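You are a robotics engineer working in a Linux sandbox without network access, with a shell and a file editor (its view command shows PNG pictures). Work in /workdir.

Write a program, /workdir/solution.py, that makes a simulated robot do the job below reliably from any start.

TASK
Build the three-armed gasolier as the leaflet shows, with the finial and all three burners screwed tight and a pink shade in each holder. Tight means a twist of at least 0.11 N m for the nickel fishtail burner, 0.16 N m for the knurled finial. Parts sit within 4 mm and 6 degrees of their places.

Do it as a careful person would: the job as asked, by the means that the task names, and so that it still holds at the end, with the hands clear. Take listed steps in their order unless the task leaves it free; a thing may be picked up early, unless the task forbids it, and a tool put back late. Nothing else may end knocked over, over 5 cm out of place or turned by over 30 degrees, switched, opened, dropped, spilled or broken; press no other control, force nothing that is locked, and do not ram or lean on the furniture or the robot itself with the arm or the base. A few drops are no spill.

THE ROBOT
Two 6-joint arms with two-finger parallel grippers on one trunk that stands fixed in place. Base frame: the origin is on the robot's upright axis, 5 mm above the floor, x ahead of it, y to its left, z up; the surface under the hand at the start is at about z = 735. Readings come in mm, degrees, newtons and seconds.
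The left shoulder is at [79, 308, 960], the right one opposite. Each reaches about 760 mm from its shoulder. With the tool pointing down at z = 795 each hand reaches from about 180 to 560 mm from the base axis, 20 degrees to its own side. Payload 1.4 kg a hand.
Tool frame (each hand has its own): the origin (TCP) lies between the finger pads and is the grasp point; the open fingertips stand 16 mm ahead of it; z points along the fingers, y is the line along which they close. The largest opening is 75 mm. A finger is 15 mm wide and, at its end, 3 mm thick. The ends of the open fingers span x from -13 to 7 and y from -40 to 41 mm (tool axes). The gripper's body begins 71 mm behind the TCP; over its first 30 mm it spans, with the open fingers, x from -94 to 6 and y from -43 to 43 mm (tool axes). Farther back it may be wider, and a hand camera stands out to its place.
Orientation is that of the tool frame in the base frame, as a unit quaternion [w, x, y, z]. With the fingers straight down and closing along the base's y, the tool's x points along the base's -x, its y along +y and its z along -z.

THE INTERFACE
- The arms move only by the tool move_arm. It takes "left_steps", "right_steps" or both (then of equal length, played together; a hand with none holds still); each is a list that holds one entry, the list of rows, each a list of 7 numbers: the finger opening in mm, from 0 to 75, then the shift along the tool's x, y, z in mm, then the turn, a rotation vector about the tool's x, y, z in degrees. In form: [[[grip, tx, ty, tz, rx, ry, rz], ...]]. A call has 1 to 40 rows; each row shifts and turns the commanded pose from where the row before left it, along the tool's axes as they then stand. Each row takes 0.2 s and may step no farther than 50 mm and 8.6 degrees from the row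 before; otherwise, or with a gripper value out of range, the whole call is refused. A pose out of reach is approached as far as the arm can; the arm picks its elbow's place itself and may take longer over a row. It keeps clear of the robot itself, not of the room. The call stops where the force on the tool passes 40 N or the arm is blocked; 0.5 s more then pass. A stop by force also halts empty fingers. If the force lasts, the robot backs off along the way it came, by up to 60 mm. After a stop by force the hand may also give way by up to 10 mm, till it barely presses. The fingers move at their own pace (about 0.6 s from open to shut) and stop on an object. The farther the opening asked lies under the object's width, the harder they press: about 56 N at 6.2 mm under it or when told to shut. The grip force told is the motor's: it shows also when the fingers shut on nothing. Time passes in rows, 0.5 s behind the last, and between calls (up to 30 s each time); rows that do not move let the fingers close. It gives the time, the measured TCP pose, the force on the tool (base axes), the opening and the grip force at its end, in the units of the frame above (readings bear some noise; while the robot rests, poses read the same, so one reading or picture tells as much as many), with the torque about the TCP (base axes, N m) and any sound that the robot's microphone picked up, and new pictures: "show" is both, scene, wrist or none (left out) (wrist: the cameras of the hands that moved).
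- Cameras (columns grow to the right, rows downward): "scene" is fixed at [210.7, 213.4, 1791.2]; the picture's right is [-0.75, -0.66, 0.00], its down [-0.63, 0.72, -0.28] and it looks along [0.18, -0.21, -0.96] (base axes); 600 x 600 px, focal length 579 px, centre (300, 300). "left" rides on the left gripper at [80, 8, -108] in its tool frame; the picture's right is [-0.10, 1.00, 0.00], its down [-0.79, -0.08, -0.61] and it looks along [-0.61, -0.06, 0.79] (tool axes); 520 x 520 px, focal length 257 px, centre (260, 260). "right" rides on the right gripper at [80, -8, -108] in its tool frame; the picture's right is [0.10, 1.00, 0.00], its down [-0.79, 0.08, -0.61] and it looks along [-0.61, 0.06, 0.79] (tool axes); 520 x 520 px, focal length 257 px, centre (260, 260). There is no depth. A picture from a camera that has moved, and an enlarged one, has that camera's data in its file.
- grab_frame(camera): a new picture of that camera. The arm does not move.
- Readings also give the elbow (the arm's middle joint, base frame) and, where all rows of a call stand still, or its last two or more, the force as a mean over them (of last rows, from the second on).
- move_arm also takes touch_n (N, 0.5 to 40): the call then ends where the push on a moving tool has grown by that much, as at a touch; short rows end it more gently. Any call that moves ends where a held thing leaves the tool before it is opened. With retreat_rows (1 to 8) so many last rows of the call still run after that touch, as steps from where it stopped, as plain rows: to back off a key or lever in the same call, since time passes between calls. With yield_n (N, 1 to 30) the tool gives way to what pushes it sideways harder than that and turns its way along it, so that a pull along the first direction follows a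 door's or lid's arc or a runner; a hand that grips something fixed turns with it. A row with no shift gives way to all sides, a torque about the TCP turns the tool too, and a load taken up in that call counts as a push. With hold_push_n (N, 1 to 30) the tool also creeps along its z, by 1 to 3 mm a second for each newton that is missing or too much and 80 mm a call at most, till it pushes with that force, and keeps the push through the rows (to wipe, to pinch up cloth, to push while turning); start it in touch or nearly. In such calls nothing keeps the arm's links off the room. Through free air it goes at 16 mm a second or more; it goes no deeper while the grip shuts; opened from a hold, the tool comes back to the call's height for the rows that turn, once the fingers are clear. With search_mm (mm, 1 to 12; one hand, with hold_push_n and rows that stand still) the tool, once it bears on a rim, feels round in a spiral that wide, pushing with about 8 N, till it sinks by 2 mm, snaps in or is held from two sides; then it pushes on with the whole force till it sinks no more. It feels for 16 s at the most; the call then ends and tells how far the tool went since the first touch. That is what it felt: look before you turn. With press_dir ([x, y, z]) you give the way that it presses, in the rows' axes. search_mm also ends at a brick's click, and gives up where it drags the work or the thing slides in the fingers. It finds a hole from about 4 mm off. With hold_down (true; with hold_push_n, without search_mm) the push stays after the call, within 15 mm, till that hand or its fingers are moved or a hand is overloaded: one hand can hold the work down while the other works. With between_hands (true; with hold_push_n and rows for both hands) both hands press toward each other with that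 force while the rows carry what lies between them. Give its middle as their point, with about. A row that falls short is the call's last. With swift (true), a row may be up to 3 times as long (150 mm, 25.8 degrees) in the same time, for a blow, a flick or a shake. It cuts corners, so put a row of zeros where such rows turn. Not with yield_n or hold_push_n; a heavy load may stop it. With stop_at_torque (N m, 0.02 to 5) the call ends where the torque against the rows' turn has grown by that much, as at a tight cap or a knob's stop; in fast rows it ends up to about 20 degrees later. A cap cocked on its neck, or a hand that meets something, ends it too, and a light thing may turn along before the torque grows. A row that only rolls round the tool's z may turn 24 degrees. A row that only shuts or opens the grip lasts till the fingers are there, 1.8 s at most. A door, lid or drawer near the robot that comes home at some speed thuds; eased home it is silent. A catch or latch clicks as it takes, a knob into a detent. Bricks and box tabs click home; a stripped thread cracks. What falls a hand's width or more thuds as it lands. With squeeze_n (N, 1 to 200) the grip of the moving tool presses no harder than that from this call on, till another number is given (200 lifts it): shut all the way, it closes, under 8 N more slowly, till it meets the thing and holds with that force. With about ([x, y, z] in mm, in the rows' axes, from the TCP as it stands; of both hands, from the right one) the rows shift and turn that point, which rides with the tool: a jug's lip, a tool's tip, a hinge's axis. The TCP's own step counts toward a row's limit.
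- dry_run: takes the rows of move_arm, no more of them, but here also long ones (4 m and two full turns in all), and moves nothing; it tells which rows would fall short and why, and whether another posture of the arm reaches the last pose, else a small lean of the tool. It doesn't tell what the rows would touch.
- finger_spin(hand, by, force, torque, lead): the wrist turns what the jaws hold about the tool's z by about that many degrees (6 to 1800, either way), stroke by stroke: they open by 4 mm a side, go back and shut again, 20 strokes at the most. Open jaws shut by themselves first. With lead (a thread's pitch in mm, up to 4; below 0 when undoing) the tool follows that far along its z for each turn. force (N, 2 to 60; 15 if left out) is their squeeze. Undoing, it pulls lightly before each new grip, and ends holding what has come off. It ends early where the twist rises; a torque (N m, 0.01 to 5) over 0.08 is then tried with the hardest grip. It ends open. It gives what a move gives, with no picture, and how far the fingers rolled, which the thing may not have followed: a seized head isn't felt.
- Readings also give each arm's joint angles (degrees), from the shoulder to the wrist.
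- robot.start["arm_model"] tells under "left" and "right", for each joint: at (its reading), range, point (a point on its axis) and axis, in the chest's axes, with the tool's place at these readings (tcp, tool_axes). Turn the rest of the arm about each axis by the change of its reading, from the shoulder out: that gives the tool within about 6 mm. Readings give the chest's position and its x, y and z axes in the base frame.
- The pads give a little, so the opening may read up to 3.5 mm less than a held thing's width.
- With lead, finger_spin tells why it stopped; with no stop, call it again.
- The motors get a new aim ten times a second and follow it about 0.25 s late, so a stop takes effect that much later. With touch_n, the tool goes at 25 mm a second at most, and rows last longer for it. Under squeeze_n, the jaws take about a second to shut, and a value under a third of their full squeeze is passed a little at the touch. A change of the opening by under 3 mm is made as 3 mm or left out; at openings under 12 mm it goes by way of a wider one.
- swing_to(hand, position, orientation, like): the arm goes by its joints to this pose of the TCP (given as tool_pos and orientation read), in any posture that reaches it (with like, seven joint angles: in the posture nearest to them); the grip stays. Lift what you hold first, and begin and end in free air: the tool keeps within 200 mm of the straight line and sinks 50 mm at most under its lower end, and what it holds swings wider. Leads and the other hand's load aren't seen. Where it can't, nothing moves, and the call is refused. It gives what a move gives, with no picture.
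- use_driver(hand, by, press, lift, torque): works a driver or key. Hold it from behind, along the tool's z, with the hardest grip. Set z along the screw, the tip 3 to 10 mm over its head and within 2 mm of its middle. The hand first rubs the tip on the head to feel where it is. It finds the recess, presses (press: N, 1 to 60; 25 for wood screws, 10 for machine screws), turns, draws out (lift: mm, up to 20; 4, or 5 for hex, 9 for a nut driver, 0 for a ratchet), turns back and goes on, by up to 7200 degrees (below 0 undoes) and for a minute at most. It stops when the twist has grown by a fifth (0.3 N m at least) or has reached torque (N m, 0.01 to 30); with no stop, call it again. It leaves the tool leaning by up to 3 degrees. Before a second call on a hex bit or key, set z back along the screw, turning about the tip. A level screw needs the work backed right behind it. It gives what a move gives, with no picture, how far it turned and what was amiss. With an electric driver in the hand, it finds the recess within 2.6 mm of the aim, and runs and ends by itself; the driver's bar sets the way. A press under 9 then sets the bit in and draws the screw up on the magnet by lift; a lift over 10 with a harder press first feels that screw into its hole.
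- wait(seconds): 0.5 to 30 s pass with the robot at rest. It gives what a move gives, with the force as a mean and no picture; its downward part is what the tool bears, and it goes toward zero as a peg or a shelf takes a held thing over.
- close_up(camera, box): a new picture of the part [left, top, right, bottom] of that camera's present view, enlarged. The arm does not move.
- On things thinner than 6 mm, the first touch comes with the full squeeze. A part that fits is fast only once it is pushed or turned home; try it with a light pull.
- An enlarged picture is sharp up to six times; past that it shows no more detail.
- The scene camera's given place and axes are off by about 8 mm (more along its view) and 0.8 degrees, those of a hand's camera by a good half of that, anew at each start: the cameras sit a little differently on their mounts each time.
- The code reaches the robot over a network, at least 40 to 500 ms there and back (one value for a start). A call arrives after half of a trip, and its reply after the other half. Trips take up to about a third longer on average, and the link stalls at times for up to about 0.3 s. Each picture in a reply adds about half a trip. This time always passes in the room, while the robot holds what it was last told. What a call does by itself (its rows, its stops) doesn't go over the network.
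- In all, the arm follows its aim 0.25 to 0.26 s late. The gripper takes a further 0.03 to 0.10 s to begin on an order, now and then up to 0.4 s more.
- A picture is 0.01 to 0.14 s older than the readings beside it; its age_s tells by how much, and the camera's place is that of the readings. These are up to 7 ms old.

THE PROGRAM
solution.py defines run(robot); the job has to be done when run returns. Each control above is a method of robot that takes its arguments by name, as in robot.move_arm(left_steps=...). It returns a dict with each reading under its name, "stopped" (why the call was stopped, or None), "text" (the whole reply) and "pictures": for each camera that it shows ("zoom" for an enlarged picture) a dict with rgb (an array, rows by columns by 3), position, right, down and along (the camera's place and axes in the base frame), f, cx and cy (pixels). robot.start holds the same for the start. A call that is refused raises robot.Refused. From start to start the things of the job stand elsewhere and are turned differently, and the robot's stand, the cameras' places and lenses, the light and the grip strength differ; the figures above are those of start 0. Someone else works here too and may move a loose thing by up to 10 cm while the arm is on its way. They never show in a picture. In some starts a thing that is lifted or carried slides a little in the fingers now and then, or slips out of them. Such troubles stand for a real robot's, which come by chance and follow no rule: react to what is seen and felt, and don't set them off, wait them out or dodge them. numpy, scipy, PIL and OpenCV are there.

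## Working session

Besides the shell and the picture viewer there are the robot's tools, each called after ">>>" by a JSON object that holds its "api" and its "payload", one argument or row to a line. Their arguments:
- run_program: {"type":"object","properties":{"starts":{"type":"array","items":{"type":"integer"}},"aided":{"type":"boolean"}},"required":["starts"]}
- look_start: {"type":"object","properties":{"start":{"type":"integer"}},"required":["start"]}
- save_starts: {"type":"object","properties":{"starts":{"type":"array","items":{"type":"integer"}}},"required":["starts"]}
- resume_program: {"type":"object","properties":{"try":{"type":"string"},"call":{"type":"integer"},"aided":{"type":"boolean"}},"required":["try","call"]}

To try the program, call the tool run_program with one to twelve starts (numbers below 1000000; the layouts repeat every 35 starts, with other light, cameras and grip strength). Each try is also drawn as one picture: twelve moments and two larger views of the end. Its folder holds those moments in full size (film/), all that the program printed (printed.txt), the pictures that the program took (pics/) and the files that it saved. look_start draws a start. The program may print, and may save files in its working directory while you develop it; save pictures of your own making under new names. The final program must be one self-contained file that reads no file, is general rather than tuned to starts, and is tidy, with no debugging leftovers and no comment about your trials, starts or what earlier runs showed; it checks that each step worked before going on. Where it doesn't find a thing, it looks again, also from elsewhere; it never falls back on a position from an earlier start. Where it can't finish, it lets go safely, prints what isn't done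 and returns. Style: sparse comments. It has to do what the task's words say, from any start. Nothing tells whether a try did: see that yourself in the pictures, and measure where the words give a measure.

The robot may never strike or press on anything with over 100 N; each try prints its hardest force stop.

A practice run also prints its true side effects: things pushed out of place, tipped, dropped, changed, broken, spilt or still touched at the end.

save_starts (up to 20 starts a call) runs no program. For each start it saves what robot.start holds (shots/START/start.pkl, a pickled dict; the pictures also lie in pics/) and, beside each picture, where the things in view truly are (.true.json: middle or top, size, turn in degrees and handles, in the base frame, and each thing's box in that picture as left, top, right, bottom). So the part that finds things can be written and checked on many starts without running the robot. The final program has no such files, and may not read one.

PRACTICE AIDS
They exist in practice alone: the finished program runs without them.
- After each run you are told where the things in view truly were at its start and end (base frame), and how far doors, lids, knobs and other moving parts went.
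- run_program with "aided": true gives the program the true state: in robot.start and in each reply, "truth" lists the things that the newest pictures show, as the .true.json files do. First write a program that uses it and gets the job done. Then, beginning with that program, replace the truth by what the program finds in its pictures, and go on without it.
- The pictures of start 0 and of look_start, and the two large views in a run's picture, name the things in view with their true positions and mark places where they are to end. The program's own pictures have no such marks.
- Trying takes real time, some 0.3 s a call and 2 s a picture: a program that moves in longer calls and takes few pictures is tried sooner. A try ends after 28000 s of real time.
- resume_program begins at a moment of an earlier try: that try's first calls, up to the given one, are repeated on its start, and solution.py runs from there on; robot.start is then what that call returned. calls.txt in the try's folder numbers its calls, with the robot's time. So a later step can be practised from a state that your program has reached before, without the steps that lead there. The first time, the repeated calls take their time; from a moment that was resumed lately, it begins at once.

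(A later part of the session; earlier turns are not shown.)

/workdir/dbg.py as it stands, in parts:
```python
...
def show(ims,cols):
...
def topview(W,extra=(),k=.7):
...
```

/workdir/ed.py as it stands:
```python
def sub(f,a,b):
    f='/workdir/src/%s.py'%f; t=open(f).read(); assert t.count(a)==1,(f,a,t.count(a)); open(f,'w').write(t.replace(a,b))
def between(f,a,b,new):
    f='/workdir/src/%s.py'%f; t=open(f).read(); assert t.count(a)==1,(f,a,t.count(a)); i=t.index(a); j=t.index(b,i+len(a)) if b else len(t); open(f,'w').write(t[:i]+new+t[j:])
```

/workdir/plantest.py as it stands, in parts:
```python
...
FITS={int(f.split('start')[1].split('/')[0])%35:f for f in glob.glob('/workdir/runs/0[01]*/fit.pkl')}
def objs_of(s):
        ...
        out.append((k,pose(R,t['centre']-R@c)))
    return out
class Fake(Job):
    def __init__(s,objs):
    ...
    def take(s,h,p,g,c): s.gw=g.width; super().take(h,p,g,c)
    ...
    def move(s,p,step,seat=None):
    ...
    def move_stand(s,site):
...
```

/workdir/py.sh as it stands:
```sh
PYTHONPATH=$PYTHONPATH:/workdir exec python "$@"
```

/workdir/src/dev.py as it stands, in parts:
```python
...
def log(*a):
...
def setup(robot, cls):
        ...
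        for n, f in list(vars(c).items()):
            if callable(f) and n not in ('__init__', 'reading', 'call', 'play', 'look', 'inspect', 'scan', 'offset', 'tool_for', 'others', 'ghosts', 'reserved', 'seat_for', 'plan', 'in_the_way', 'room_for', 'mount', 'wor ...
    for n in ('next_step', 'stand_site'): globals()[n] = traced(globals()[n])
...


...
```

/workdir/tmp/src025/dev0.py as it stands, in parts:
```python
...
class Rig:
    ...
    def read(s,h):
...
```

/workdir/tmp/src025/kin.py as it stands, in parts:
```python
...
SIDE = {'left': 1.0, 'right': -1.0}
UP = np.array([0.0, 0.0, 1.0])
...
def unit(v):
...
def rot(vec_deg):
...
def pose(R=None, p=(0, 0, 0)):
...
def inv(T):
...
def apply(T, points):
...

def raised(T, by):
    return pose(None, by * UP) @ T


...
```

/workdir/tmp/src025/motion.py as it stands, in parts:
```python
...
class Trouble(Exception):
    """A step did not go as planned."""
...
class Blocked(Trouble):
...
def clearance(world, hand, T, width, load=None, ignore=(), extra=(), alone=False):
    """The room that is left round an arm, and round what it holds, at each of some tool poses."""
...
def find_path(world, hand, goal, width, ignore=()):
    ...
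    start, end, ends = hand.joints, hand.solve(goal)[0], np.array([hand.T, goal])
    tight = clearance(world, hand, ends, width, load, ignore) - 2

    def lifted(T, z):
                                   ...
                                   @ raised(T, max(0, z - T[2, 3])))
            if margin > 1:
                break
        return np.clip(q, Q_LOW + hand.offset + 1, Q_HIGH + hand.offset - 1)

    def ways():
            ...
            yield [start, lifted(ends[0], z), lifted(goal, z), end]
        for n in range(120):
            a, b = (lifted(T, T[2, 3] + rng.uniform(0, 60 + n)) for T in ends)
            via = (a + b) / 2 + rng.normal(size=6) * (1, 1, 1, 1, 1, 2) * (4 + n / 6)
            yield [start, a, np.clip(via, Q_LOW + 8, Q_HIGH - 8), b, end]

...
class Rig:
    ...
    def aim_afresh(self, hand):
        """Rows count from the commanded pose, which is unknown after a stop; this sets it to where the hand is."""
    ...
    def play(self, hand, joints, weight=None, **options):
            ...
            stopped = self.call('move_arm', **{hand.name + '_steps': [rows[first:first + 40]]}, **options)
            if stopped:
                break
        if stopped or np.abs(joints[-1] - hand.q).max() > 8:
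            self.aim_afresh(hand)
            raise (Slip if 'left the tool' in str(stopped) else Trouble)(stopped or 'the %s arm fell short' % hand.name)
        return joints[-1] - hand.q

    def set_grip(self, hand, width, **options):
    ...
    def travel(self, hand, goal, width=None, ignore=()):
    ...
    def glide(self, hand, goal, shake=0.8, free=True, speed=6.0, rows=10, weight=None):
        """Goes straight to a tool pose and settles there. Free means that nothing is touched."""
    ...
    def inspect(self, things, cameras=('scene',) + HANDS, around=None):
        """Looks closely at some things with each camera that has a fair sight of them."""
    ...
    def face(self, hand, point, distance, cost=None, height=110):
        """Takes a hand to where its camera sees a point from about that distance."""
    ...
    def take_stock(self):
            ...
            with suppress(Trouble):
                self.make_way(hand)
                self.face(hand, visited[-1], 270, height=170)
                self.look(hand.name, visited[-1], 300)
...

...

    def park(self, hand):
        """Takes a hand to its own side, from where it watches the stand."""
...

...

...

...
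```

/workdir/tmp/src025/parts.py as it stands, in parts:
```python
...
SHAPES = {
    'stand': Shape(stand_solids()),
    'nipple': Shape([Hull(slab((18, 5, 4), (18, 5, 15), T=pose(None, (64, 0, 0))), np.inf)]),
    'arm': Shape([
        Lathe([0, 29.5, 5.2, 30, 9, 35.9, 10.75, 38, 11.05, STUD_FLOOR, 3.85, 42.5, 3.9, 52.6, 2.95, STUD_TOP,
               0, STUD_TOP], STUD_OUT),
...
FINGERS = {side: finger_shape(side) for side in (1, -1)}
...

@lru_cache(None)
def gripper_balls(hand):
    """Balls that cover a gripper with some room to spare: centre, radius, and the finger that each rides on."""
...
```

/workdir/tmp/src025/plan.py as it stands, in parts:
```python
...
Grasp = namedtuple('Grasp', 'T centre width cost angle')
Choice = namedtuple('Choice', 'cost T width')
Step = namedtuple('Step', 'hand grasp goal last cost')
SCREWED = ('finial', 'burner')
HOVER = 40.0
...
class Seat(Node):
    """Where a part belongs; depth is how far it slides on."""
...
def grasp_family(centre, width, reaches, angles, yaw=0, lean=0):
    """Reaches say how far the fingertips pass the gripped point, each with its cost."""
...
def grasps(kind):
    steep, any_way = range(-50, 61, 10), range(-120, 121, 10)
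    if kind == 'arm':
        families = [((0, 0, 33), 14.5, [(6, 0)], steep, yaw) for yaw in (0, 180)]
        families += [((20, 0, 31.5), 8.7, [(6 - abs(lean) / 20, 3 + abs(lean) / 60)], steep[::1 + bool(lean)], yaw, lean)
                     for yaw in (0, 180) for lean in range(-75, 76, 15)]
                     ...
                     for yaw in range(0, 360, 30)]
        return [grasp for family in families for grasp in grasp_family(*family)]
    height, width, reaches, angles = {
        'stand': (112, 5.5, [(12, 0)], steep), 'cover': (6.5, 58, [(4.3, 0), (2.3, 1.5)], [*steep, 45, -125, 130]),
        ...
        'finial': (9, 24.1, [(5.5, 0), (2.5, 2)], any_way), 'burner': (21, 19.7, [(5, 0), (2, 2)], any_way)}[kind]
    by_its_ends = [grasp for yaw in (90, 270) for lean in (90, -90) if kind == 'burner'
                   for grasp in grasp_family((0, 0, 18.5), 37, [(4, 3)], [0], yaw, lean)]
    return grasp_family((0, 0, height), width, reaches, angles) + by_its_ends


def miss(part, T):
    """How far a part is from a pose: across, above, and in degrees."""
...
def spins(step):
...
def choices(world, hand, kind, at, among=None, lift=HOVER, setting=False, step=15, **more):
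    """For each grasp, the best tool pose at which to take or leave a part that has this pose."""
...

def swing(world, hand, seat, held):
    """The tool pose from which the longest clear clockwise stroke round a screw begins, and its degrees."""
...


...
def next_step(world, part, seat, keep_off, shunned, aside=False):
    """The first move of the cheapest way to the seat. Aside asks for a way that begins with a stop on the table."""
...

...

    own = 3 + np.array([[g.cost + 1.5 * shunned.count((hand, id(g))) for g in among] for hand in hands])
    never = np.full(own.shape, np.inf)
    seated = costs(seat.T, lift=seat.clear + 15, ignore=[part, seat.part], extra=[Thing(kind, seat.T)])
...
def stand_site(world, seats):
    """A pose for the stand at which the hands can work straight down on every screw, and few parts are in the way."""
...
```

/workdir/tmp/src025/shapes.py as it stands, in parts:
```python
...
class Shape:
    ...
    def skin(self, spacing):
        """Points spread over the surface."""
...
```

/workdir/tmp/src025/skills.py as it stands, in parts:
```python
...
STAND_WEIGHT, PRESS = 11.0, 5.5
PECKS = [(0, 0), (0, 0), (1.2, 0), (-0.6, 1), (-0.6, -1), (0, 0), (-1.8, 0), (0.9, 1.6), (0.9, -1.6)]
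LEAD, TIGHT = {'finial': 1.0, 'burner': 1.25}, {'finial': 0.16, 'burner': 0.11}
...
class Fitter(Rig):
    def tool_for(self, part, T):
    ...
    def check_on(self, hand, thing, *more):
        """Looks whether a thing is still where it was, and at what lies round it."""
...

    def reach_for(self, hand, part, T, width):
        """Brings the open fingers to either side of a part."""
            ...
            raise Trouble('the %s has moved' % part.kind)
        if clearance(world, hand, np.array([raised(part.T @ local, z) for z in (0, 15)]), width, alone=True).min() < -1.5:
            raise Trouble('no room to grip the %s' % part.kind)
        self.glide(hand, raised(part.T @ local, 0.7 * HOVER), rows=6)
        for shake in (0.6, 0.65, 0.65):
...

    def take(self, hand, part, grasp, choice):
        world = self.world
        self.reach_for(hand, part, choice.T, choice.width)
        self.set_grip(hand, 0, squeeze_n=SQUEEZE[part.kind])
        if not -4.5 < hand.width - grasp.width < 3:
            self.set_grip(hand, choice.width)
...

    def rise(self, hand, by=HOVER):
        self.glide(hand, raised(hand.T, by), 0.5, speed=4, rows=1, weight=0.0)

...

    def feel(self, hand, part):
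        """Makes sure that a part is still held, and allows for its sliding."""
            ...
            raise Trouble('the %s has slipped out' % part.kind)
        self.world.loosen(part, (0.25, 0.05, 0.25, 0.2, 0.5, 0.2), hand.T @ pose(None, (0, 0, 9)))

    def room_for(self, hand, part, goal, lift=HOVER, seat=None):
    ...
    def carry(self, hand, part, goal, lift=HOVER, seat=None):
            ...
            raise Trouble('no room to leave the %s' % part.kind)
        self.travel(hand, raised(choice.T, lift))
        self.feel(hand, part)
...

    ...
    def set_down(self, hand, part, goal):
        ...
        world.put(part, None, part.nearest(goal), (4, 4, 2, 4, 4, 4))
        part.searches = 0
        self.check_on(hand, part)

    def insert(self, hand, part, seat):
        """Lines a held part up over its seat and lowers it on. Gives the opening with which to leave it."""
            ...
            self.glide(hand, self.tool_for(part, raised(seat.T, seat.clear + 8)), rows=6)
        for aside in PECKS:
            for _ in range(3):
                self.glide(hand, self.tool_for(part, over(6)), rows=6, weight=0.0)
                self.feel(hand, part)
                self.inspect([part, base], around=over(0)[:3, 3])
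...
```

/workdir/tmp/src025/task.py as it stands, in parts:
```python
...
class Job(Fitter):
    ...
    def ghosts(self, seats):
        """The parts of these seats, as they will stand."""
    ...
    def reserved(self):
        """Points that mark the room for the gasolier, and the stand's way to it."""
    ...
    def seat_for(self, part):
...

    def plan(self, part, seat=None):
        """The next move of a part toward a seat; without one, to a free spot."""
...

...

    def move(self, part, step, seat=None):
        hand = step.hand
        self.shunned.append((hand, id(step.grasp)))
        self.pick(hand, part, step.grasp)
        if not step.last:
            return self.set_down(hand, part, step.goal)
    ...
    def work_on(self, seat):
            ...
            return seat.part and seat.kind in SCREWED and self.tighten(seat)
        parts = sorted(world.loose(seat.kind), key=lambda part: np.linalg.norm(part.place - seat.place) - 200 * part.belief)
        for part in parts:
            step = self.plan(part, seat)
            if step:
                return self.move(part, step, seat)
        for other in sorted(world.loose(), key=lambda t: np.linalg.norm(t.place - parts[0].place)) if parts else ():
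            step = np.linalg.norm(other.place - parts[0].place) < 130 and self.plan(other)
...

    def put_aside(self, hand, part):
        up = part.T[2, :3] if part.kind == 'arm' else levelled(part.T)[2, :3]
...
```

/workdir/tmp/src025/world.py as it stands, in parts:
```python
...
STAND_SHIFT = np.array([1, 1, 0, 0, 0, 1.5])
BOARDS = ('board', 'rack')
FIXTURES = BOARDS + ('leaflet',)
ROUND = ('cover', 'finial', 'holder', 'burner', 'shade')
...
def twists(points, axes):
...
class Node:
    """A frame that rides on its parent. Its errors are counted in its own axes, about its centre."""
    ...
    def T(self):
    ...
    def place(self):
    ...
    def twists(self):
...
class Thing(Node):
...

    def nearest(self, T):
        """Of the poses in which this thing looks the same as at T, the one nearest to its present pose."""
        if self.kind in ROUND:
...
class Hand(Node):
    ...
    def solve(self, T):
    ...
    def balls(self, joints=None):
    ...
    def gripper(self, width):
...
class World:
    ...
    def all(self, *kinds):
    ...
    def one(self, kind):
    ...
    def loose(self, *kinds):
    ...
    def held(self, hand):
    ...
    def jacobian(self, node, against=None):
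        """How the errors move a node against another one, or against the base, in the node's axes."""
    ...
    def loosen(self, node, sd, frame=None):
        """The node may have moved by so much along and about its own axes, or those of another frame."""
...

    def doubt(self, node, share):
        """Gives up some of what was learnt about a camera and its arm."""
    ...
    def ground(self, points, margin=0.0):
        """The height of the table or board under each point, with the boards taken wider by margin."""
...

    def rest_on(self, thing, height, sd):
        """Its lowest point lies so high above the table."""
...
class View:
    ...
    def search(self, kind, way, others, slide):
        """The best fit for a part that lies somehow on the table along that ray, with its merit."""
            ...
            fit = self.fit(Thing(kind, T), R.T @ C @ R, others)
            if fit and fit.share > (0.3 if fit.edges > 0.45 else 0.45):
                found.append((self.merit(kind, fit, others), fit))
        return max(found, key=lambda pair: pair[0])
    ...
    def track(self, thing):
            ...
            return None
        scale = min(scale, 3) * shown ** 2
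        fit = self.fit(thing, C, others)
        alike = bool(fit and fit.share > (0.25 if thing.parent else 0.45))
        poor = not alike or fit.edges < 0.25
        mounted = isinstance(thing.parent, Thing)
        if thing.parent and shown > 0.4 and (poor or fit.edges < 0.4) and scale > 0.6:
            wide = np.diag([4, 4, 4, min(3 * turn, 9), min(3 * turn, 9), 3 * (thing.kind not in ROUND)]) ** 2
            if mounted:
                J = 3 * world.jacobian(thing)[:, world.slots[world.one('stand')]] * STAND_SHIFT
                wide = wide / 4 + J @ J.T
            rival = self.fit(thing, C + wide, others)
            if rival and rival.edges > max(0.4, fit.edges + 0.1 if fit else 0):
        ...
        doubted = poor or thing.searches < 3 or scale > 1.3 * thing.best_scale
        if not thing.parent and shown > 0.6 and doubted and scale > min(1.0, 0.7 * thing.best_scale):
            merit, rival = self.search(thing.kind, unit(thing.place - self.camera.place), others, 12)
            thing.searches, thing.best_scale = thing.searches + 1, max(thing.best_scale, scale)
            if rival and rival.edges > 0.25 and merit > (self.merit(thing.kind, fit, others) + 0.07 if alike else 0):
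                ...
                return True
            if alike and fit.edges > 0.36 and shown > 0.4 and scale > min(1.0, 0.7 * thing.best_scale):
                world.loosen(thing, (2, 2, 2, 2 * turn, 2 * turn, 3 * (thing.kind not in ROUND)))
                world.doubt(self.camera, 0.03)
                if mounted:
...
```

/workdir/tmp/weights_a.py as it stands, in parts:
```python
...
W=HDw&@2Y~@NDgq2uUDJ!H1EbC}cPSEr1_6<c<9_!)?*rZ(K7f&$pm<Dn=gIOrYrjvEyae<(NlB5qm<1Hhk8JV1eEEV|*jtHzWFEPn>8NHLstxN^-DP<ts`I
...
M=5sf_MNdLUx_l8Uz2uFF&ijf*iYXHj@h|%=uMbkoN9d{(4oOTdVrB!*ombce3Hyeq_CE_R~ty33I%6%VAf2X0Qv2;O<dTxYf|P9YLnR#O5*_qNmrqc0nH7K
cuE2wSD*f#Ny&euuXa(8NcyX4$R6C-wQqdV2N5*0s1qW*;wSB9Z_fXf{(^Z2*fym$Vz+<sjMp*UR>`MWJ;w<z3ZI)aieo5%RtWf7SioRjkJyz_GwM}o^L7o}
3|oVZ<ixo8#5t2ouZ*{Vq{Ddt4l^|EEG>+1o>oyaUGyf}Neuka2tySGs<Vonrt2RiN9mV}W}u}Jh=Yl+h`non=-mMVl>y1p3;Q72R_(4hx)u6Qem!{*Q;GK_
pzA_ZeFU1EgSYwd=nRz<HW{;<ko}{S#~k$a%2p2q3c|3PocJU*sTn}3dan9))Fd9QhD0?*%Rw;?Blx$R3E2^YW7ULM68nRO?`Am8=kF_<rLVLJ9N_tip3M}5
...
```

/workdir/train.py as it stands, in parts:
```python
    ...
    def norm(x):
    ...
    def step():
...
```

```bash
cd /workdir && cat > tmp/e.py <<'E'
from ed import *
# --- motion
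sub('motion',"""            if stopped:
                break
        if stopped or np.abs(joints[-1] - hand.q).max() > 8:
            self.aim_afresh(hand)
            raise (Slip if 'left the tool' in str(stopped) else Trouble)(stopped or 'the %s arm fell short' % hand.name)
        return joints[-1] - hand.q
""","""            held_back = 'out of reach' in self.reply['text']
            if stopped or held_back:
                break
        short = joints[-1] - hand.q
        failed = stopped or np.abs(short).max() > (3 if held_back else 8)
        if failed or held_back:
            log('HELD BACK', short, [l for l in self.reply['text'].split('\\n') if 'out of reach' in l])
            self.aim_afresh(hand)
        if failed:
            raise (Slip if 'left the tool' in str(stopped) else Trouble)(stopped or 'the %s arm fell short' % hand.name)
        return short * (not held_back)
""")
between('motion',"    def park(self, hand):",None,'''    def park(self, hand, busy=None):
        """Takes a hand to its own side, where it watches the stand, clear of the other hand's next pose."""
        world, other, stand = self.world, self.world.other(hand), self.world.one('stand')

        def outline(hand, T):
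            ends = apply(T, [(0, 0, 0), (90, 0, -110), (-90, 0, -70), (-44, 0, -200)])
            return np.concatenate([ends, hand.balls(hand.solve(T)[0])[0][:, 6::2]], 1)

        def crowding(T):
            if busy is None:
                return np.zeros(len(T))
            taken = outline(other, np.array([busy, raised(busy, 70)])).reshape(-1, 3)
            return np.maximum(170 - cdist(outline(hand, T).reshape(-1, 3), taken).reshape(len(T), -1).min(1), 0)

        def cost(T):
            ends = outline(hand, T)[:, :4]
            return (np.maximum(330 - np.linalg.norm((ends - stand.place)[..., :2], axis=2).min(1), 0)
                    + np.maximum(290 - (SIDE[hand.name] * ends[..., 1]).min(1), 0)
                    + 0.3 * abs(T[:, 2, 3] - world.level - 220) + 2 * crowding(T)) / 30

        if stand and not world.held(hand) and not (hand.parked and crowding(hand.T[None])[0] < 30):
            distance = np.linalg.norm(stand.place - (290, 430 * SIDE[hand.name], 1080))
            self.face(hand, stand.place + 50 * UP, 0.85 * distance, cost, 170)
            hand.parked = True

    def make_way(self, hand, T=None):
        try:
            self.park(self.world.other(hand), T)
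        except Blocked:
            with suppress(Blocked):
                self.park(hand)
                self.park(self.world.other(hand), T)
''')
sub('motion',"""    tight = clearance(world, hand, ends, width, load, ignore) - 2
""","""    tight = np.maximum(clearance(world, hand, ends, width, load, ignore), (-np.inf, -1)) - 2
""")
sub('motion',"""            a, b = (lifted(T, T[2, 3] + rng.uniform(0, 60 + n)) for T in ends)
            via = (a + b) / 2 + rng.normal(size=6) * (1, 1, 1, 1, 1, 2) * (4 + n / 6)
""","""            a, b = (lifted(pose(None, rng.normal(size=3) * (n % 2) * 40) @ T, T[2, 3] + rng.uniform(0, 60 + n)) for T in ends)
            via = (a + b) / 2 + rng.normal(size=6) * (1, 1, 1, 1, 1, 2) * (4 + n / 10)
""")
sub('motion',"for n in range(120):","for n in range(200):")
sub('motion',"""            if margin > 1:
                break
""","""            if margin > 1 or q[2] > 70:
                break
""")
# --- plan
sub('plan',"""((20, 0, 31.5), 8.7,""","""((22, 0, 31.5), 8.7,""")
sub('plan',"""        return [grasp for family in families for grasp in grasp_family(*family)]
""","""        return [grasp for family in families for grasp in grasp_family(*family) if closes(kind, grasp)]
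""")
sub('plan',"""@lru_cache(None)
def grasps(kind):""","""def closes(kind, grasp):
    \"\"\"Whether the fingers get to the gripped place before they meet some other piece of the part.\"\"\"
    x = apply(inv(grasp.T), SHAPES[kind].skin(2))
    return all(FINGERS[s].distance(x - (0, s * grasp.width / 2, 0)).min() > -0.6 for s in (1, -1))


@lru_cache(None)
def grasps(kind):""")
sub('plan',"""    own = 3 + np.array([[g.cost + 1.5 * shunned.count((hand, id(g))) for g in among] for hand in hands])
""","""    own = 3 + np.array([[g.cost + sum(0.5 + 2 * np.exp(-4 * np.sum((g.T - old.T)[:3, :3] ** 2))
                                      for h, p, old in shunned if h is hand and p.kind == kind)
                         for g in among] for hand in hands])
""")
# --- skills
sub('skills',"""        self.make_way(hand)
        self.travel(hand, raised(T, HOVER), width)""","""        self.make_way(hand, T)
        self.travel(hand, raised(T, HOVER), width)""")
sub('skills',"""        self.travel(hand, raised(choice.T, lift))""","""        self.make_way(hand, choice.T)
        self.travel(hand, raised(choice.T, lift))""")
sub('skills',"""        self.glide(hand, raised(hand.T, by), 0.5, speed=4, rows=1, weight=0.0)""","""        by = max((z for z in np.linspace(0, by, 9) if hand.solve(raised(hand.T, z))[1] > -1), default=0)
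        self.glide(hand, raised(hand.T, by), 0.5, speed=4, rows=1, weight=0.0)""")
sub('skills',"PECKS = [(0, 0), (0, 0), (1.2, 0), (-0.6, 1), (-0.6, -1), (0, 0), (-1.8, 0), (0.9, 1.6), (0.9, -1.6)]",
"PECKS = [(r * np.cos(2.2 * i), r * np.sin(2.2 * i)) for i, r in enumerate((0, 0, 0, 1.3, 1.3, 1.3, 0, 2, 2.3, 2.6, 3, 3))]")
sub('skills',"""        for aside in PECKS:
            for _ in range(3):
                self.glide(hand, self.tool_for(part, over(6)), rows=6, weight=0.0)
""","""        for n, aside in enumerate(PECKS):
            for _ in range(3):
                self.glide(hand, self.tool_for(part, over(6)), rows=6, weight=0.0)
                if n in (2, 6):
                    self.look_from_aside(hand, part, over(0)[:3, 3])
""")
sub('skills',"""    def insert(self, hand, part, seat):""","""    def look_from_aside(self, hand, part, point):
        \"\"\"Doubts how a part sits in the fingers, and brings the other camera near, across the first one's sight.\"\"\"
        world, other = self.world, self.world.other(hand)
        sights = unit([point - world.cameras[h.name].place for h in self.hands])

        def cost(T):
            sight = unit(point - (T @ world.cameras[other.name].local)[:, :3, 3])
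            return 2 * ((sight @ sights.T) ** 4).sum(1) + 2 * abs(sight[:, 2])

        world.slide(part, 0.5)
        with suppress(Blocked):
            self.face(other, point, 260, cost)

    def insert(self, hand, part, seat):""")
sub('skills',"""        self.world.loosen(part, (0.25, 0.05, 0.25, 0.2, 0.5, 0.2), hand.T @ pose(None, (0, 0, 9)))
""","""        self.world.slide(part, 0.06)
""")
sub('skills',"""        part.searches = 0
        self.check_on(hand, part)""","""        part.searches, part.belief = 0, 2.0
        self.check_on(hand, part)""")
# --- world
sub('world',"""    def doubt(self, node, share):""","""    def slide(self, part, size):
        \"\"\"A held part may have slid between the fingers.\"\"\"
        self.P[np.ix_(self.slots[part], self.slots[part])] += size ** 2 * part.sliding()

    def doubt(self, node, share):""")
sub('world',"""    def nearest(self, T):
        \"\"\"Of the poses""","""    def sliding(self):
        J = np.linalg.solve(self.twists(), Node(self.parent.T, centre=(0, 0, 9)).twists()) * SLIDE
        return J @ J.T

    def nearest(self, T):
        \"\"\"Of the poses""")
sub('world',"BOARDS = (","SLIDE = np.array([4.5, 0.8, 4.5, 3.5, 8, 3.5])\nBOARDS = (")
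sub('world',"""        mounted = isinstance(thing.parent, Thing)
        if thing.parent and shown > 0.4 and (poor or fit.edges < 0.4) and scale > 0.6:
            wide = np.diag([4, 4, 4, min(3 * turn, 9), min(3 * turn, 9), 3 * (thing.kind not in ROUND)]) ** 2
            if mounted:
                J = 3 * world.jacobian(thing)[:, world.slots[world.one('stand')]] * STAND_SHIFT
                wide = wide / 4 + J @ J.T
""","""        mounted, held = isinstance(thing.parent, Thing), isinstance(thing.parent, Hand)
        if (held or mounted and shown > 0.4) and (poor or fit.edges < 0.4) and scale > 0.6:
            if mounted:
                J, tilt = 3 * world.jacobian(thing)[:, world.slots[world.one('stand')]] * STAND_SHIFT, min(1.5 * turn, 4.5)
                wide = np.diag([2, 2, 2, tilt, tilt, 1.5 * (thing.kind not in ROUND)]) ** 2 + J @ J.T
            else:
                wide = thing.sliding()
""")
sub('world',"""            if alike and fit.edges > 0.36 and shown > 0.4 and scale > min(1.0, 0.7 * thing.best_scale):
                world.loosen(thing, (2, 2, 2, 2 * turn, 2 * turn, 3 * (thing.kind not in ROUND)))
""","""            if alike and fit.edges > 0.36 and (held or shown > 0.4 and scale > min(1.0, 0.7 * thing.best_scale)):
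                if held:
                    world.slide(thing, min(1, 0.25 + np.linalg.norm(apply(fit.T, thing.centre) - thing.place) / 4))
                else:
                    world.loosen(thing, (2, 2, 2, 2 * turn, 2 * turn, 3 * (thing.kind not in ROUND)))
""")
sub('world',"""        scale = min(scale, 3) * shown ** 2
        fit = self.fit(thing, C, others)""","""        scale = min(scale, 3) * shown ** (1 if isinstance(thing.parent, Hand) else 2)
        fit = self.fit(thing, C, others)""")
sub('world',"""            if fit and fit.share > (0.3 if fit.edges > 0.45 else 0.45):
                found.append""","""            if fit and fit.share > (0.3 if fit.edges > 0.45 else 0.45) and world.supported(kind, fit.T):
                found.append""")
sub('world',"""    def rest_on(self, thing, height, sd):""","""    def supported(self, kind, T):
        \"\"\"Whether a part at this pose would neither float nor lie in the table.\"\"\"
        corners = apply(T, SHAPES[kind].corners)
        gap = (corners[:, 2] - self.ground(corners)).min()
        return gap > -20 and (gap < 16 or any(t.shape.distance(apply(inv(t.T), corners)).min() < 6
                                              for t in self.things if t.kind != kind))

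    def rest_on(self, thing, height, sd):""")
sub('world',"""        if not thing.parent and shown > 0.6 and doubted and scale > min(1.0, 0.7 * thing.best_scale):
            merit, rival = self.search(thing.kind, unit(thing.place - self.camera.place), others, 12)
""","""        way = unit(thing.place - self.camera.place)
        if not thing.parent and shown > 0.6 and doubted and scale > min(1.0, 0.7 * thing.best_scale) and way[2] < -0.2:
            merit, rival = self.search(thing.kind, way, others, 12)
""")
# --- task
sub('task',"self.shunned.append((hand, id(step.grasp)))","self.shunned.append((hand, part, step.grasp))")
E
sh py.sh tmp/e.py; cat > tmp/a.py <<'E'
from dbg import *
import collections
t0=time.time(); G=grasps('arm'); print(len(G),time.time()-t0,collections.Counter(g.width for g in G)); print([g.angle for g in G if g.width==14.5],[ (g.angle) for g in G if g.width==8.7 and g.cost==3])
E
sh py.sh tmp/a.py; cat tmp/train_b.txt
```

```text
210 0.055718421936035156 Counter({22: 110, 8.7: 79, 14.5: 21})
[-20, -10, 0, 10, 20, 30, 40, 50, 60, -50, -40, -30, -20, -10, 0, 10, 20, 30, 40, 50, 60] [-20, -10, 0, 10, 20, 30, 40, 10, 20, 30, 40, 50, 60]
100 16 [28.579  0.515  0.746  0.631  0.636  0.655  0.747  0.548] [17.169  0.428  0.698  0.573  0.658  0.65   0.736  0.528]
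```

```bash
cd /workdir && cat > tmp/e.py <<'E'
from ed import *
between('task',"    def plan(self, part, seat=None):","    def move(self, part, step, seat=None):",'''    def plan(self, part, seat=None, keep_off=()):
        """The next move of a part toward a seat; without one, to a free spot."""
        seat, aside = seat or self.seat_for(part), not seat
        return seat and next_step(self.world, part, seat, np.vstack([self.reserved(), *keep_off]), self.shunned, aside)

    def tries(self, part):
        return sum(tried is part for _, tried, _ in self.shunned)

    def in_the_way(self, part):
        """Whether a part lies on the stand's way, or would be hard to take once the gasolier has grown."""
        world, stand = self.world, self.world.one('stand')
        apart = cdist(apply(part.T, part.shape.skin(10))[:, :2], np.linspace(stand.place, self.site[:3, 3], 20)[:, :2])
        if apart.min() < 88 and miss(stand, self.site)[[0, 2]].max() > 10:
            return True
        if part.kind == 'arm' or apart[:, -1].min() > 320 or not self.seat_for(part):
            return False
        later = copy(world)
        last = max(i for i, seat in enumerate(self.seats) if seat.kind == part.kind)
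        later.things = world.all(*FIXTURES) + [part] + self.ghosts(self.seats[:last])
        seat = Seat(part.kind, None, self.ghosts(self.seats)[last].T, self.seats[last].depth)
        return apart[:, -1].min() < 122 or not next_step(later, part, seat, self.reserved(), [])

    def unblock(self, part):
        """Moves the neighbour that most hinders the taking of a part. Tells whether there was one."""
        def ways(without):
            return sum(np.isfinite(choice.cost) for hand in self.hands
                       for choice in choices(self.world, hand, part.kind, part.T, ignore=without))

        near = {t for t in self.world.loose() if t is not part and np.linalg.norm(t.place - part.place) < 220}
        all_together = ways(near) - ways([])
        gains = {t: ways([t]) - ways(near - {t}) + all_together for t in near}
        for other in sorted(near, key=gains.get, reverse=True):
            step = gains[other] > 0 and self.plan(other, None, [part.place + 120 * spins(15)[:, :3, 0], [part.place, other.place]])
            if step:
                self.move(other, step)
                return True
        return False

    def advance(self, part, seat=None):
        """Moves a part toward a seat, or aside, or else makes room round it. Tells whether any of these could be done."""
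        step = self.plan(part, seat)
        if (not step or self.tries(part) > 2) and self.unblock(part):
            return True
        if step:
            self.move(part, step, seat)
        return bool(step)

    def prepare(self):
        """Stands the stand within easy reach, with room round it."""
        world, stand = self.world, self.world.one('stand')
        if self.site is None:
            self.site = stand.T if any(seat.part for seat in self.seats) else stand_site(world, self.seats)
        for part in sorted(world.loose(), key=lambda part: -part.place[2]):
            if self.tries(part) < 5 and self.in_the_way(part) and self.advance(part):
                return
        if miss(stand, self.site)[[0, 2]].max() > 14 and self.tries(stand) < 3:
            self.shunned.append((None, stand, None))
            self.move_stand(stand.nearest(self.site))
        self.site, self.ready = stand.T, True

''')
between('task',"        parts = sorted(world.loose(seat.kind)","    def put_aside",'''        parts = sorted(world.loose(seat.kind), key=lambda part: np.linalg.norm(part.place - seat.place)
                       - 200 * part.belief + 300 * (self.tries(part) // 4))
        if not any(self.advance(part, seat) for part in parts):
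            raise Trouble('no %s can be %s' % (seat.kind, 'reached' if parts else 'found'))

''')
sub('dev',"'in_the_way', ","'in_the_way', 'tries', 'advance', ")
E
sh py.sh tmp/e.py; python plantest.py $(seq 0 2 34) > tmp/p0.txt 2>&1 & python plantest.py $(seq 1 2 33) > tmp/p1.txt 2>&1 & sleep 570; sort -n tmp/p0.txt tmp/p1.txt
```

```text
                                                                      ~~~~~~~~~~^^^^^^^^^^^^^^^^^^^
                                                                  ~^^^^^^^^^
                                      ^^^^^^^^^^
                                ^^^^^^^^^^^^^^^^^^
           ~~~~~~~~~~~~^^
         ~~~~~~~^^
    W=s.world=World(); o=dict(objs); W.table.local=pose(None,(0,0,o['board'][2,3])); s.hands=list(W.hands.values()); s.out=''; s.n=0
    a, b = self.one('board').T, self.one('rack').T
    g=Fake(objs_of(s)); t0=time.process_time(); f=io.StringIO()
    return self.prepare()
    self.site = stand.T if any(seat.part for seat in self.seats) else stand_site(world, self.seats)
    self.work_on(seat)
    stand, room = world.one('stand'), world.room
    try: g.build(); res='ok'
    ~~~~~~~~~~~~^^^^^^
  File "/workdir/plantest.py", line 19, in __init__
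  File "/workdir/plantest.py", line 59, in <module>
  File "/workdir/plantest.py", line 62, in <module>
  File "/workdir/src/plan.py", line 201, in stand_site
  File "/workdir/src/task.py", line 151, in work_on
  File "/workdir/src/task.py", line 218, in build
  File "/workdir/src/task.py", line 76, in prepare
  File "/workdir/src/world.py", line 179, in room
0 ok n26 t54  2x no clear way for the left hand. 1x no clear way for the right hand.
AttributeError: 'NoneType' object has no attribute 'T'
KeyError: 'board'
Traceback (most recent call last):
Traceback (most recent call last):
1 ok n20 t22 
2 ok n16 t12 
3 FAIL [[145.0, 452.0]] n7 t43  1x no room to leave the arm. 14x no finial can be reached.
4 ok n17 t14 
5 ok n23 t33  3x no clear way for the right hand. 3x no clear way for the left hand.
6 ok n16 t11 
7 ok n16 t14 
8 ok n17 t18 
9 ok n18 t16 
10 FAIL [[766.0, 321.0]] n5 t15  14x no cover can be reached.
11 ok n22 t28 
12 ok n18 t17 
13 FAIL [[700.0, -204.0]] n16 t33  14x no shade can be reached.
```

```bash
cd /workdir && python - <<'E'
t=open('plantest.py').read()
t=t.replace("""    return out
class Fake""","""    o=dict(out)
    for a,b,y in (('board','rack',-571),('rack','board',571)):
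        if a not in o: out.append((a,o[b]@pose(None,(0,y,0))))
    return out
class Fake""")
open('plantest.py','w').write(t)
E
python plantest.py $(seq 14 2 34) > tmp/p0.txt 2>&1 & python plantest.py $(seq 15 2 33) > tmp/p1.txt 2>&1 ; wait; sort -n tmp/p0.txt tmp/p1.txt; python lay.py | awk '$2<15{printf "%s:%s ",$1,$2}'
```

```text
14 ok n20 t24  1x no room to leave the arm.
15 FAIL [[189.0, -80.0]] n7 t40  14x no holder can be reached.
16 ok n17 t14 
17 ok n15 t8 
18 ok n18 t20  1x no clear way for the left hand.
19 ok n18 t17 
20 ok n16 t13 
21 ok n18 t14  1x no room to leave the arm.
22 ok n18 t22  1x no clear way for the right hand.
23 ok n29 t48  8x no clear way for the left hand. 2x no clear way for the right hand.
24 FAIL [[600.0, 506.0]] n6 t27  14x no finial can be reached.
25 FAIL [[707.0, -127.0]] n13 t30  14x no burner can be reached.
26 ok n17 t16 
27 ok n23 t35  2x no clear way for the left hand. 2x no clear way for the right hand.
28 ok n17 t12 
29 ok n16 t13 
30 ok n16 t11 
31 ok n19 t21  1x no room to leave the arm.
32 ok n17 t18 
33 ok n15 t9 
34 FAIL [[688.0, 412.0]] n6 t23  14x no finial can be reached.
```

```bash
cd /workdir && cat > tmp/a.py <<'E'
from plantest import *
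ims=[]
for s,xy in ((3,(145,452)),(10,(766,321)),(13,(700,-204)),(15,(189,-80)),(24,(600,506)),(25,(707,-127)),(34,(688,412))):
    g=Fake(objs_of(s)); W=g.world; p=min(W.loose(),key=lambda t:np.linalg.norm(t.place[:2]-xy)); print(s,s in FITS,p.kind,p.place,p.T[:3,2],W.level,apply(inv(W.room),p.place))
    W.hands={}; im=topview(W,k=.33); cv2.circle(im,(int((800-xy[1])*.33),int((850-xy[0])*.33)),18,(255,0,0)); cv2.putText(im,str(s),(5,280),0,.8,(0,0,0)); ims.append(im)
show(ims,3)
E
sh py.sh tmp/a.py
```

```text
3 True finial [144.58 451.57 741.04] [ 0.4  -0.83 -0.4 ] 732.3071768275136 [-171.48  260.18    8.96]
10 True cover [766.08 320.85 751.8 ] [0. 0. 1.] 744.9666566342584 [255.35 295.35   6.97]
13 True shade [ 699.98 -204.07  759.4 ] [ 1.   -0.02  0.02] 731.5735393917006 [ 220.79 -284.32   27.94]
15 False holder [189. -80. 747.] [-0.12 -0.32  0.94] 732.5 [-129.55 -141.21   14.5 ]
24 False finial [600. 506. 749.] [-0.24 -0.97  0.  ] 737.5 [120.79 388.24  11.5 ]
25 False burner [ 707. -127.  757.] [0.15 0.99 0.  ] 748.5 [ 184.34 -324.72    8.5 ]
34 False finial [688. 412. 753.] [ 0.85 -0.53  0.  ] 741.5 [221.63 357.98  11.5 ]
```

View /workdir/tmp/m.png

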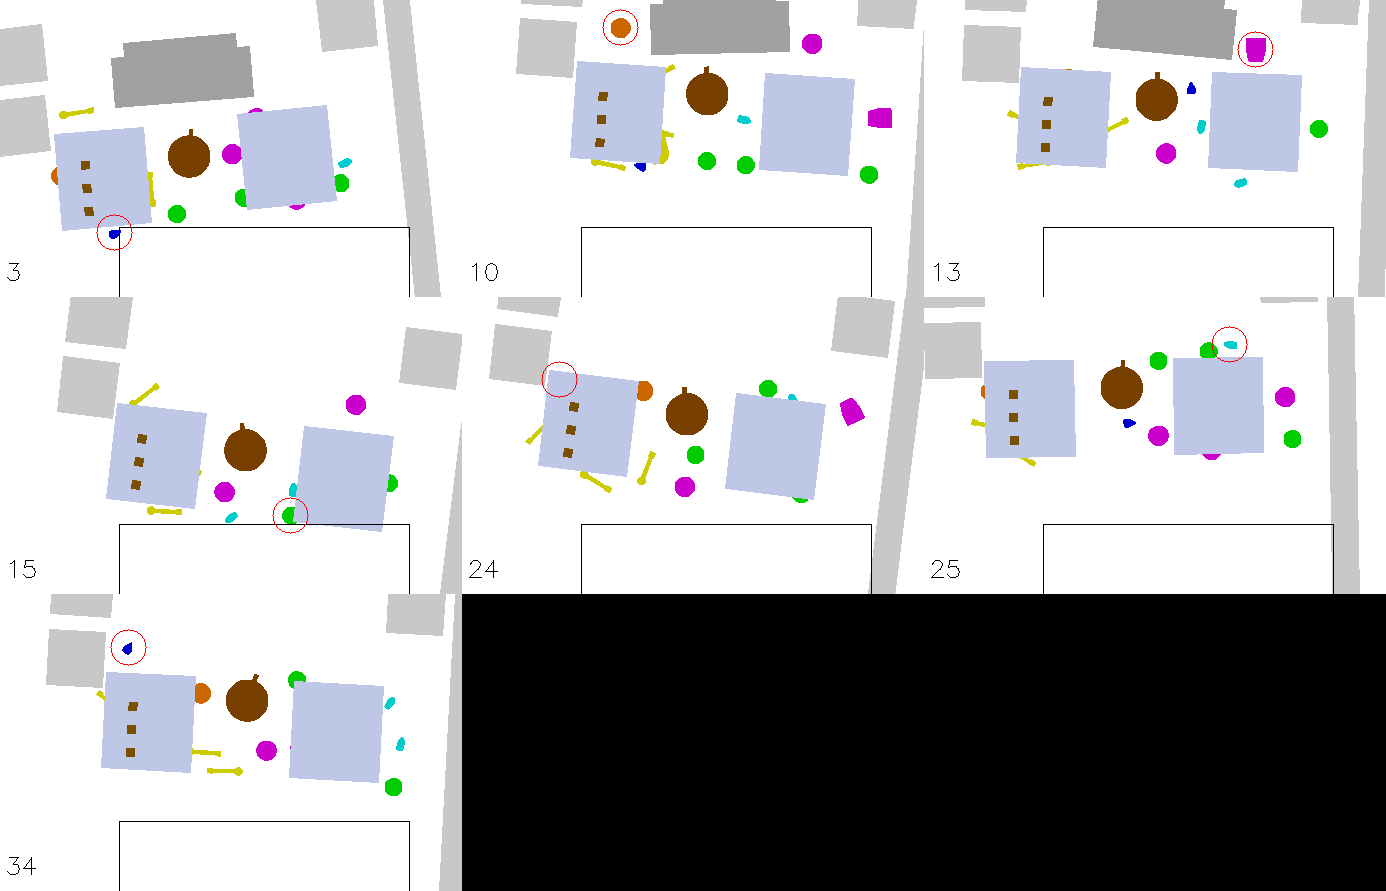

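```bash
cd /workdir && cat > tmp/e.py <<'E'
from ed import *
sub('plan',"Choice = namedtuple('Choice', 'cost T width')","Choice = namedtuple('Choice', 'cost T width way', defaults=[UP])")
sub('plan',"range(-120, 121, 10)\n","[-150, -135, *range(-120, 121, 10), 135, 150]\n")
sub('plan',"""for lean in (90, -90) if kind == 'burner'
                   for grasp in grasp_family((0, 0, 18.5), 37, [(4, 3)], [0], yaw, lean)]""","""for lean in (90, -90) if kind in SCREWED
                   for grasp in grasp_family((0, 0, length / 2), length, [(4, 3 + 3 * (kind == 'finial'))], [0], yaw, lean)]""")
sub('plan',"""    by_its_ends = [""","""    length = SHAPES[kind].high[2]
    by_its_ends = [""")
sub('plan',"def swing(world",'''def awkward_grasp(world, part):
    """For a part at the edge of reach: a hand, a grasp that may be askew and off the middle, and a slanting way out."""
    rng, among, n, best = np.random.default_rng(world.looks), grasps(part.kind), 60000, (np.inf, None)
    picks = rng.integers(len(among), size=n)
    G, centres, widths, costs, _ = (np.array(column)[picks] for column in zip(*among))
    slack = rng.uniform(-1, 1, (n, 4))
    skew = np.minimum(500 / widths, 25)
    R = G[:, :3, :3] @ rot(slack[:, :3] * np.column_stack([skew, np.full(n, 8), skew])) @ G[:, :3, :3].transpose(0, 2, 1)
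    aside = slack[:, 3] * np.where(widths > 40, 0.25 * widths, 1.5)
    G[:, :3, 3] -= centres
    G[:, :3] = R @ G[:, :3]
    centres[:, 0] += aside
    G[:, :3, 3] += centres
    T = part.T @ spins(1)[rng.integers(360, size=n) * (part.kind in ROUND)] @ G
    costs = costs / 2 + slack ** 2 @ (2, 0, 2, 3)
    for hand in world.hands.values():
        margin = hand.solve(T)[1]
        inward = unit(((340, 240 * SIDE[hand.name], 0) - part.place) * (1, 1, 0))
        for width in set(widths):
            opening = min(width + 12, 75)
            balls, radii = hand.gripper(opening)
            i = np.flatnonzero((margin > -1) & (widths == width) & (T[:, 2, 2] < -0.2))
            i = i[(T[i, 2, :3] @ balls.T + T[i, 2, 3:] - radii).min(1, initial=np.inf) > world.level][:2500]
            i = i[clearance(world, hand, T[i], opening, alone=True) > 0] if len(i) else i
            for way in (UP, unit(UP + inward), unit(UP + 2.5 * inward)) if len(i) else ():
                out = [raised(T[i], by, way) for by in (0, 0.4 * HOVER, HOVER)]
                gap = np.min([(clearance(world, hand, A, opening, alone=True), hand.solve(A)[1] + 1) for A in out], (0, 1))
                total = np.where(gap > 0, costs[i] + 8 / (abs(gap) + 1) - way[2], np.inf)
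                if total.min() < best[0]:
                    k = i[total.argmin()]
                    grasp = among[picks[k]]._replace(T=G[k], centre=centres[k], width=np.sqrt(width ** 2 - 2 * aside[k] ** 2))
                    best = total.min(), (hand, grasp, Choice(total.min(), T[k], opening, way))
                    log('awkward', total.min(), slack[k], gap[total.argmin()], margin[k], len(i))
    return best[1]


def swing(world''')
sub('kin',"""def raised(T, by):
    return pose(None, by * UP) @ T""","""def raised(T, by, way=UP):
    return pose(None, by * way) @ T""")
sub('skills',"def reach_for(self, hand, part, T, width):","def reach_for(self, hand, part, T, width, way=UP):")
sub('skills',"self.travel(hand, raised(T, HOVER), width)","self.travel(hand, raised(T, HOVER, way), width)")
sub('skills',"[raised(part.T @ local, z) for z in (0, 15)]","[raised(part.T @ local, z, way) for z in (0, 15)]")
sub('skills',"raised(part.T @ local, 0.7 * HOVER), rows=6)","raised(part.T @ local, 0.7 * HOVER, way), rows=6)")
sub('skills',"self.reach_for(hand, part, choice.T, choice.width)","self.reach_for(hand, part, *choice[1:])")
sub('skills',"if not -4.5 < hand.width - grasp.width < 3:","if not -6 < hand.width - grasp.width < 6:")
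between('skills',"    def rise(self, hand, by=HOVER):","    def feel(self",'''    def rise(self, hand, by=HOVER, way=UP):
        by = max((z for z in np.linspace(0, by, 9) if hand.solve(raised(hand.T, z, way))[1] > -2), default=0)
        self.glide(hand, raised(hand.T, by, way), 0.5, speed=4, rows=1, weight=0.0)

    def pick(self, part, hand, grasp, choice):
        self.take(hand, part, grasp, choice)
        self.rise(hand, way=choice.way)
        self.feel(hand, part)
        self.inspect([part])

''')
sub('task',"        self.pick(hand, part, step.grasp)\n","        self.pick(part, hand, step.grasp, choices(self.world, hand, part.kind, part.T, [step.grasp])[0])\n")
sub('task',"""        if step:
            self.move(part, step, seat)
        return bool(step)
""","""        awkward = seat and (not step or self.tries(part) % 5 == 4) and awkward_grasp(self.world, part)
        if awkward:
            self.shunned.append((None, part, None))
            self.pick(part, *awkward)
            self.put_aside(awkward[0], part)
        elif step:
            self.move(part, step, seat)
        return bool(awkward or step)
""")
E
sh py.sh tmp/e.py; python plantest.py 3 13 24 34 > tmp/p0.txt 2>&1 & python plantest.py 10 15 25 > tmp/p1.txt 2>&1 ; wait; cat tmp/p0.txt tmp/p1.txt
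```

```text
3 FAIL [[145.0, 452.0]] n7 t52  1x no room to leave the arm. 14x no finial can be reached.
13 ok n18 t13 
24 FAIL [[600.0, 506.0]] n6 t33  14x no finial can be reached.
34 ok n17 t13 
10 FAIL [[766.0, 321.0]] n5 t16  14x no cover can be reached.
15 FAIL [[182.0, 101.0]] n10 t49  14x no burner can be reached.
25 FAIL [] n8 t9  1x no place to put the holder down. 1x no room to leave the holder. 12x no holder can be found.
```

```bash
cd /workdir && cat > tmp/a.py <<'E'
from plantest import *
from scipy.optimize import differential_evolution as de
for s,xy in ((3,(145,452)),(10,(766,321)),(15,(182,101)),(24,(600,506))):
    g=Fake(objs_of(s)); W=g.world; p=min(W.loose(),key=lambda t:np.linalg.norm(t.place[:2]-xy)); W.things=W.all(*FIXTURES)+[p]; h=g.hands[0]
    print(s,p.kind,p.T[:3,2],(apply(p.T,p.shape.corners)[:,2]-W.ground(apply(p.T,p.shape.corners))).min())
    for gr in {(x.width,x.cost):x for x in grasps(p.kind) if x.angle==0}.values():
        def TT(x):
            x=x.T; c=apply(inv(gr.T),gr.centre); M=np.tile(np.eye(4),(len(x),1,1)); S=M.copy(); M[:,:3,:3]=rot(np.outer(x[:,1],(0,1,0)))@rot(np.c_[x[:,2],0*x[:,2],x[:,3]]); S[:,:3,:3]=rot(np.outer(x[:,0],UP)); S[:,:3,3]=S[:,:3,0]*x[:,4:5]
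            return p.T@S@gr.T@pose(None,c)@M@pose(None,-c)
        f=lambda x:-np.minimum(clearance(W,h,TT(x),gr.width+10,alone=True),h.solve(TT(x))[1]+1)
        k=min(500/gr.width,25); a=gr.width/4 if gr.width>40 else 1.5
        r=de(f,[(0,360),(-180,180),(-k,k),(-k,k),(-a,a)],vectorized=True,updating='deferred',popsize=60,maxiter=40,polish=False,seed=0); T=TT(r.x[:,None])[0]
        print('  ',gr.width,gr.cost,round(-r.fun,1),r.x.round(),T[:3,2],h.solve(T)[0].round())
E
sh py.sh tmp/a.py; V=1 python plantest.py 25
```

```text
3 finial [ 0.4  -0.83 -0.4 ] -0.7092574042887918
   24.1 0 1.4 [181. 148.  -6.   4.   1.] [ 0.14 -0.55 -0.82] [-81.  45. 119.  49.  77.  24.]
   24.1 2 3.8 [180. 147.  -6.   7.   1.] [ 0.12 -0.54 -0.83] [-81.  44. 119.  49.  78.  24.]
   34.0 6 -10.2 [218.  63.  10.  14.   1.] [-0.49 -0.03 -0.87] [-39.  38. 128.  38. 107. -17.]
10 cover [0. 0. 1.] -0.6332773700524967
   58 0 -5.6 [350. -47.  -2.  -1. -14.] [ 0.73  0.04 -0.68] [-1. 91. 14. 28. 91.  1.]
   58 1.5 -1.8 [357. -47.   4.   5. -14.] [ 0.74  0.03 -0.68] [-1. 87. 20. 25. 90. -1.]
15 burner [-0.56  0.83  0.  ] -0.39999999999997726
   19.7 0 -0.4 [178. 126.  13. -18.   1.] [-0.46  0.34 -0.82] [50. 55. 97. 62. 82. 15.]
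   19.7 2 2.8 [181. 117.  25.  -3.   1.] [-0.58  0.09 -0.81] [ 44.  51. 103.  57.  70.  -7.]
   37.05 3 -10.9 [207. -27.  13.  -8.   1.] [-0.79 -0.26 -0.56] [  35.   46.  115.   61.   48. -126.]
24 finial [-0.24 -0.97  0.  ] -9.5
   24.1 0 -18.4 [  8. -75.   4.  16.  -1.] [ 0.13  0.25 -0.96] [ -15.   67.   56.   45.  102. -134.]
   24.1 2 -4.2 [182.  60.  -2.   2.   1.] [ 0.12  0.48 -0.87] [-17.  81.  24.  59. 115.  55.]
   34.0 6 -11.4 [174. -24.  -6. -13.   1.] [ 0.31  0.02 -0.95] [-21.  85.  14.  64.  85. -20.]
25 FAIL [] n8 t9  f*~L-100> STAND159 aL0 aL-10 aL20 cL30 f~L60@0/230 hL40 hR10> 1x no place to put the holder down. 1x no room to leave the holder. 12x no holder can be found.
```

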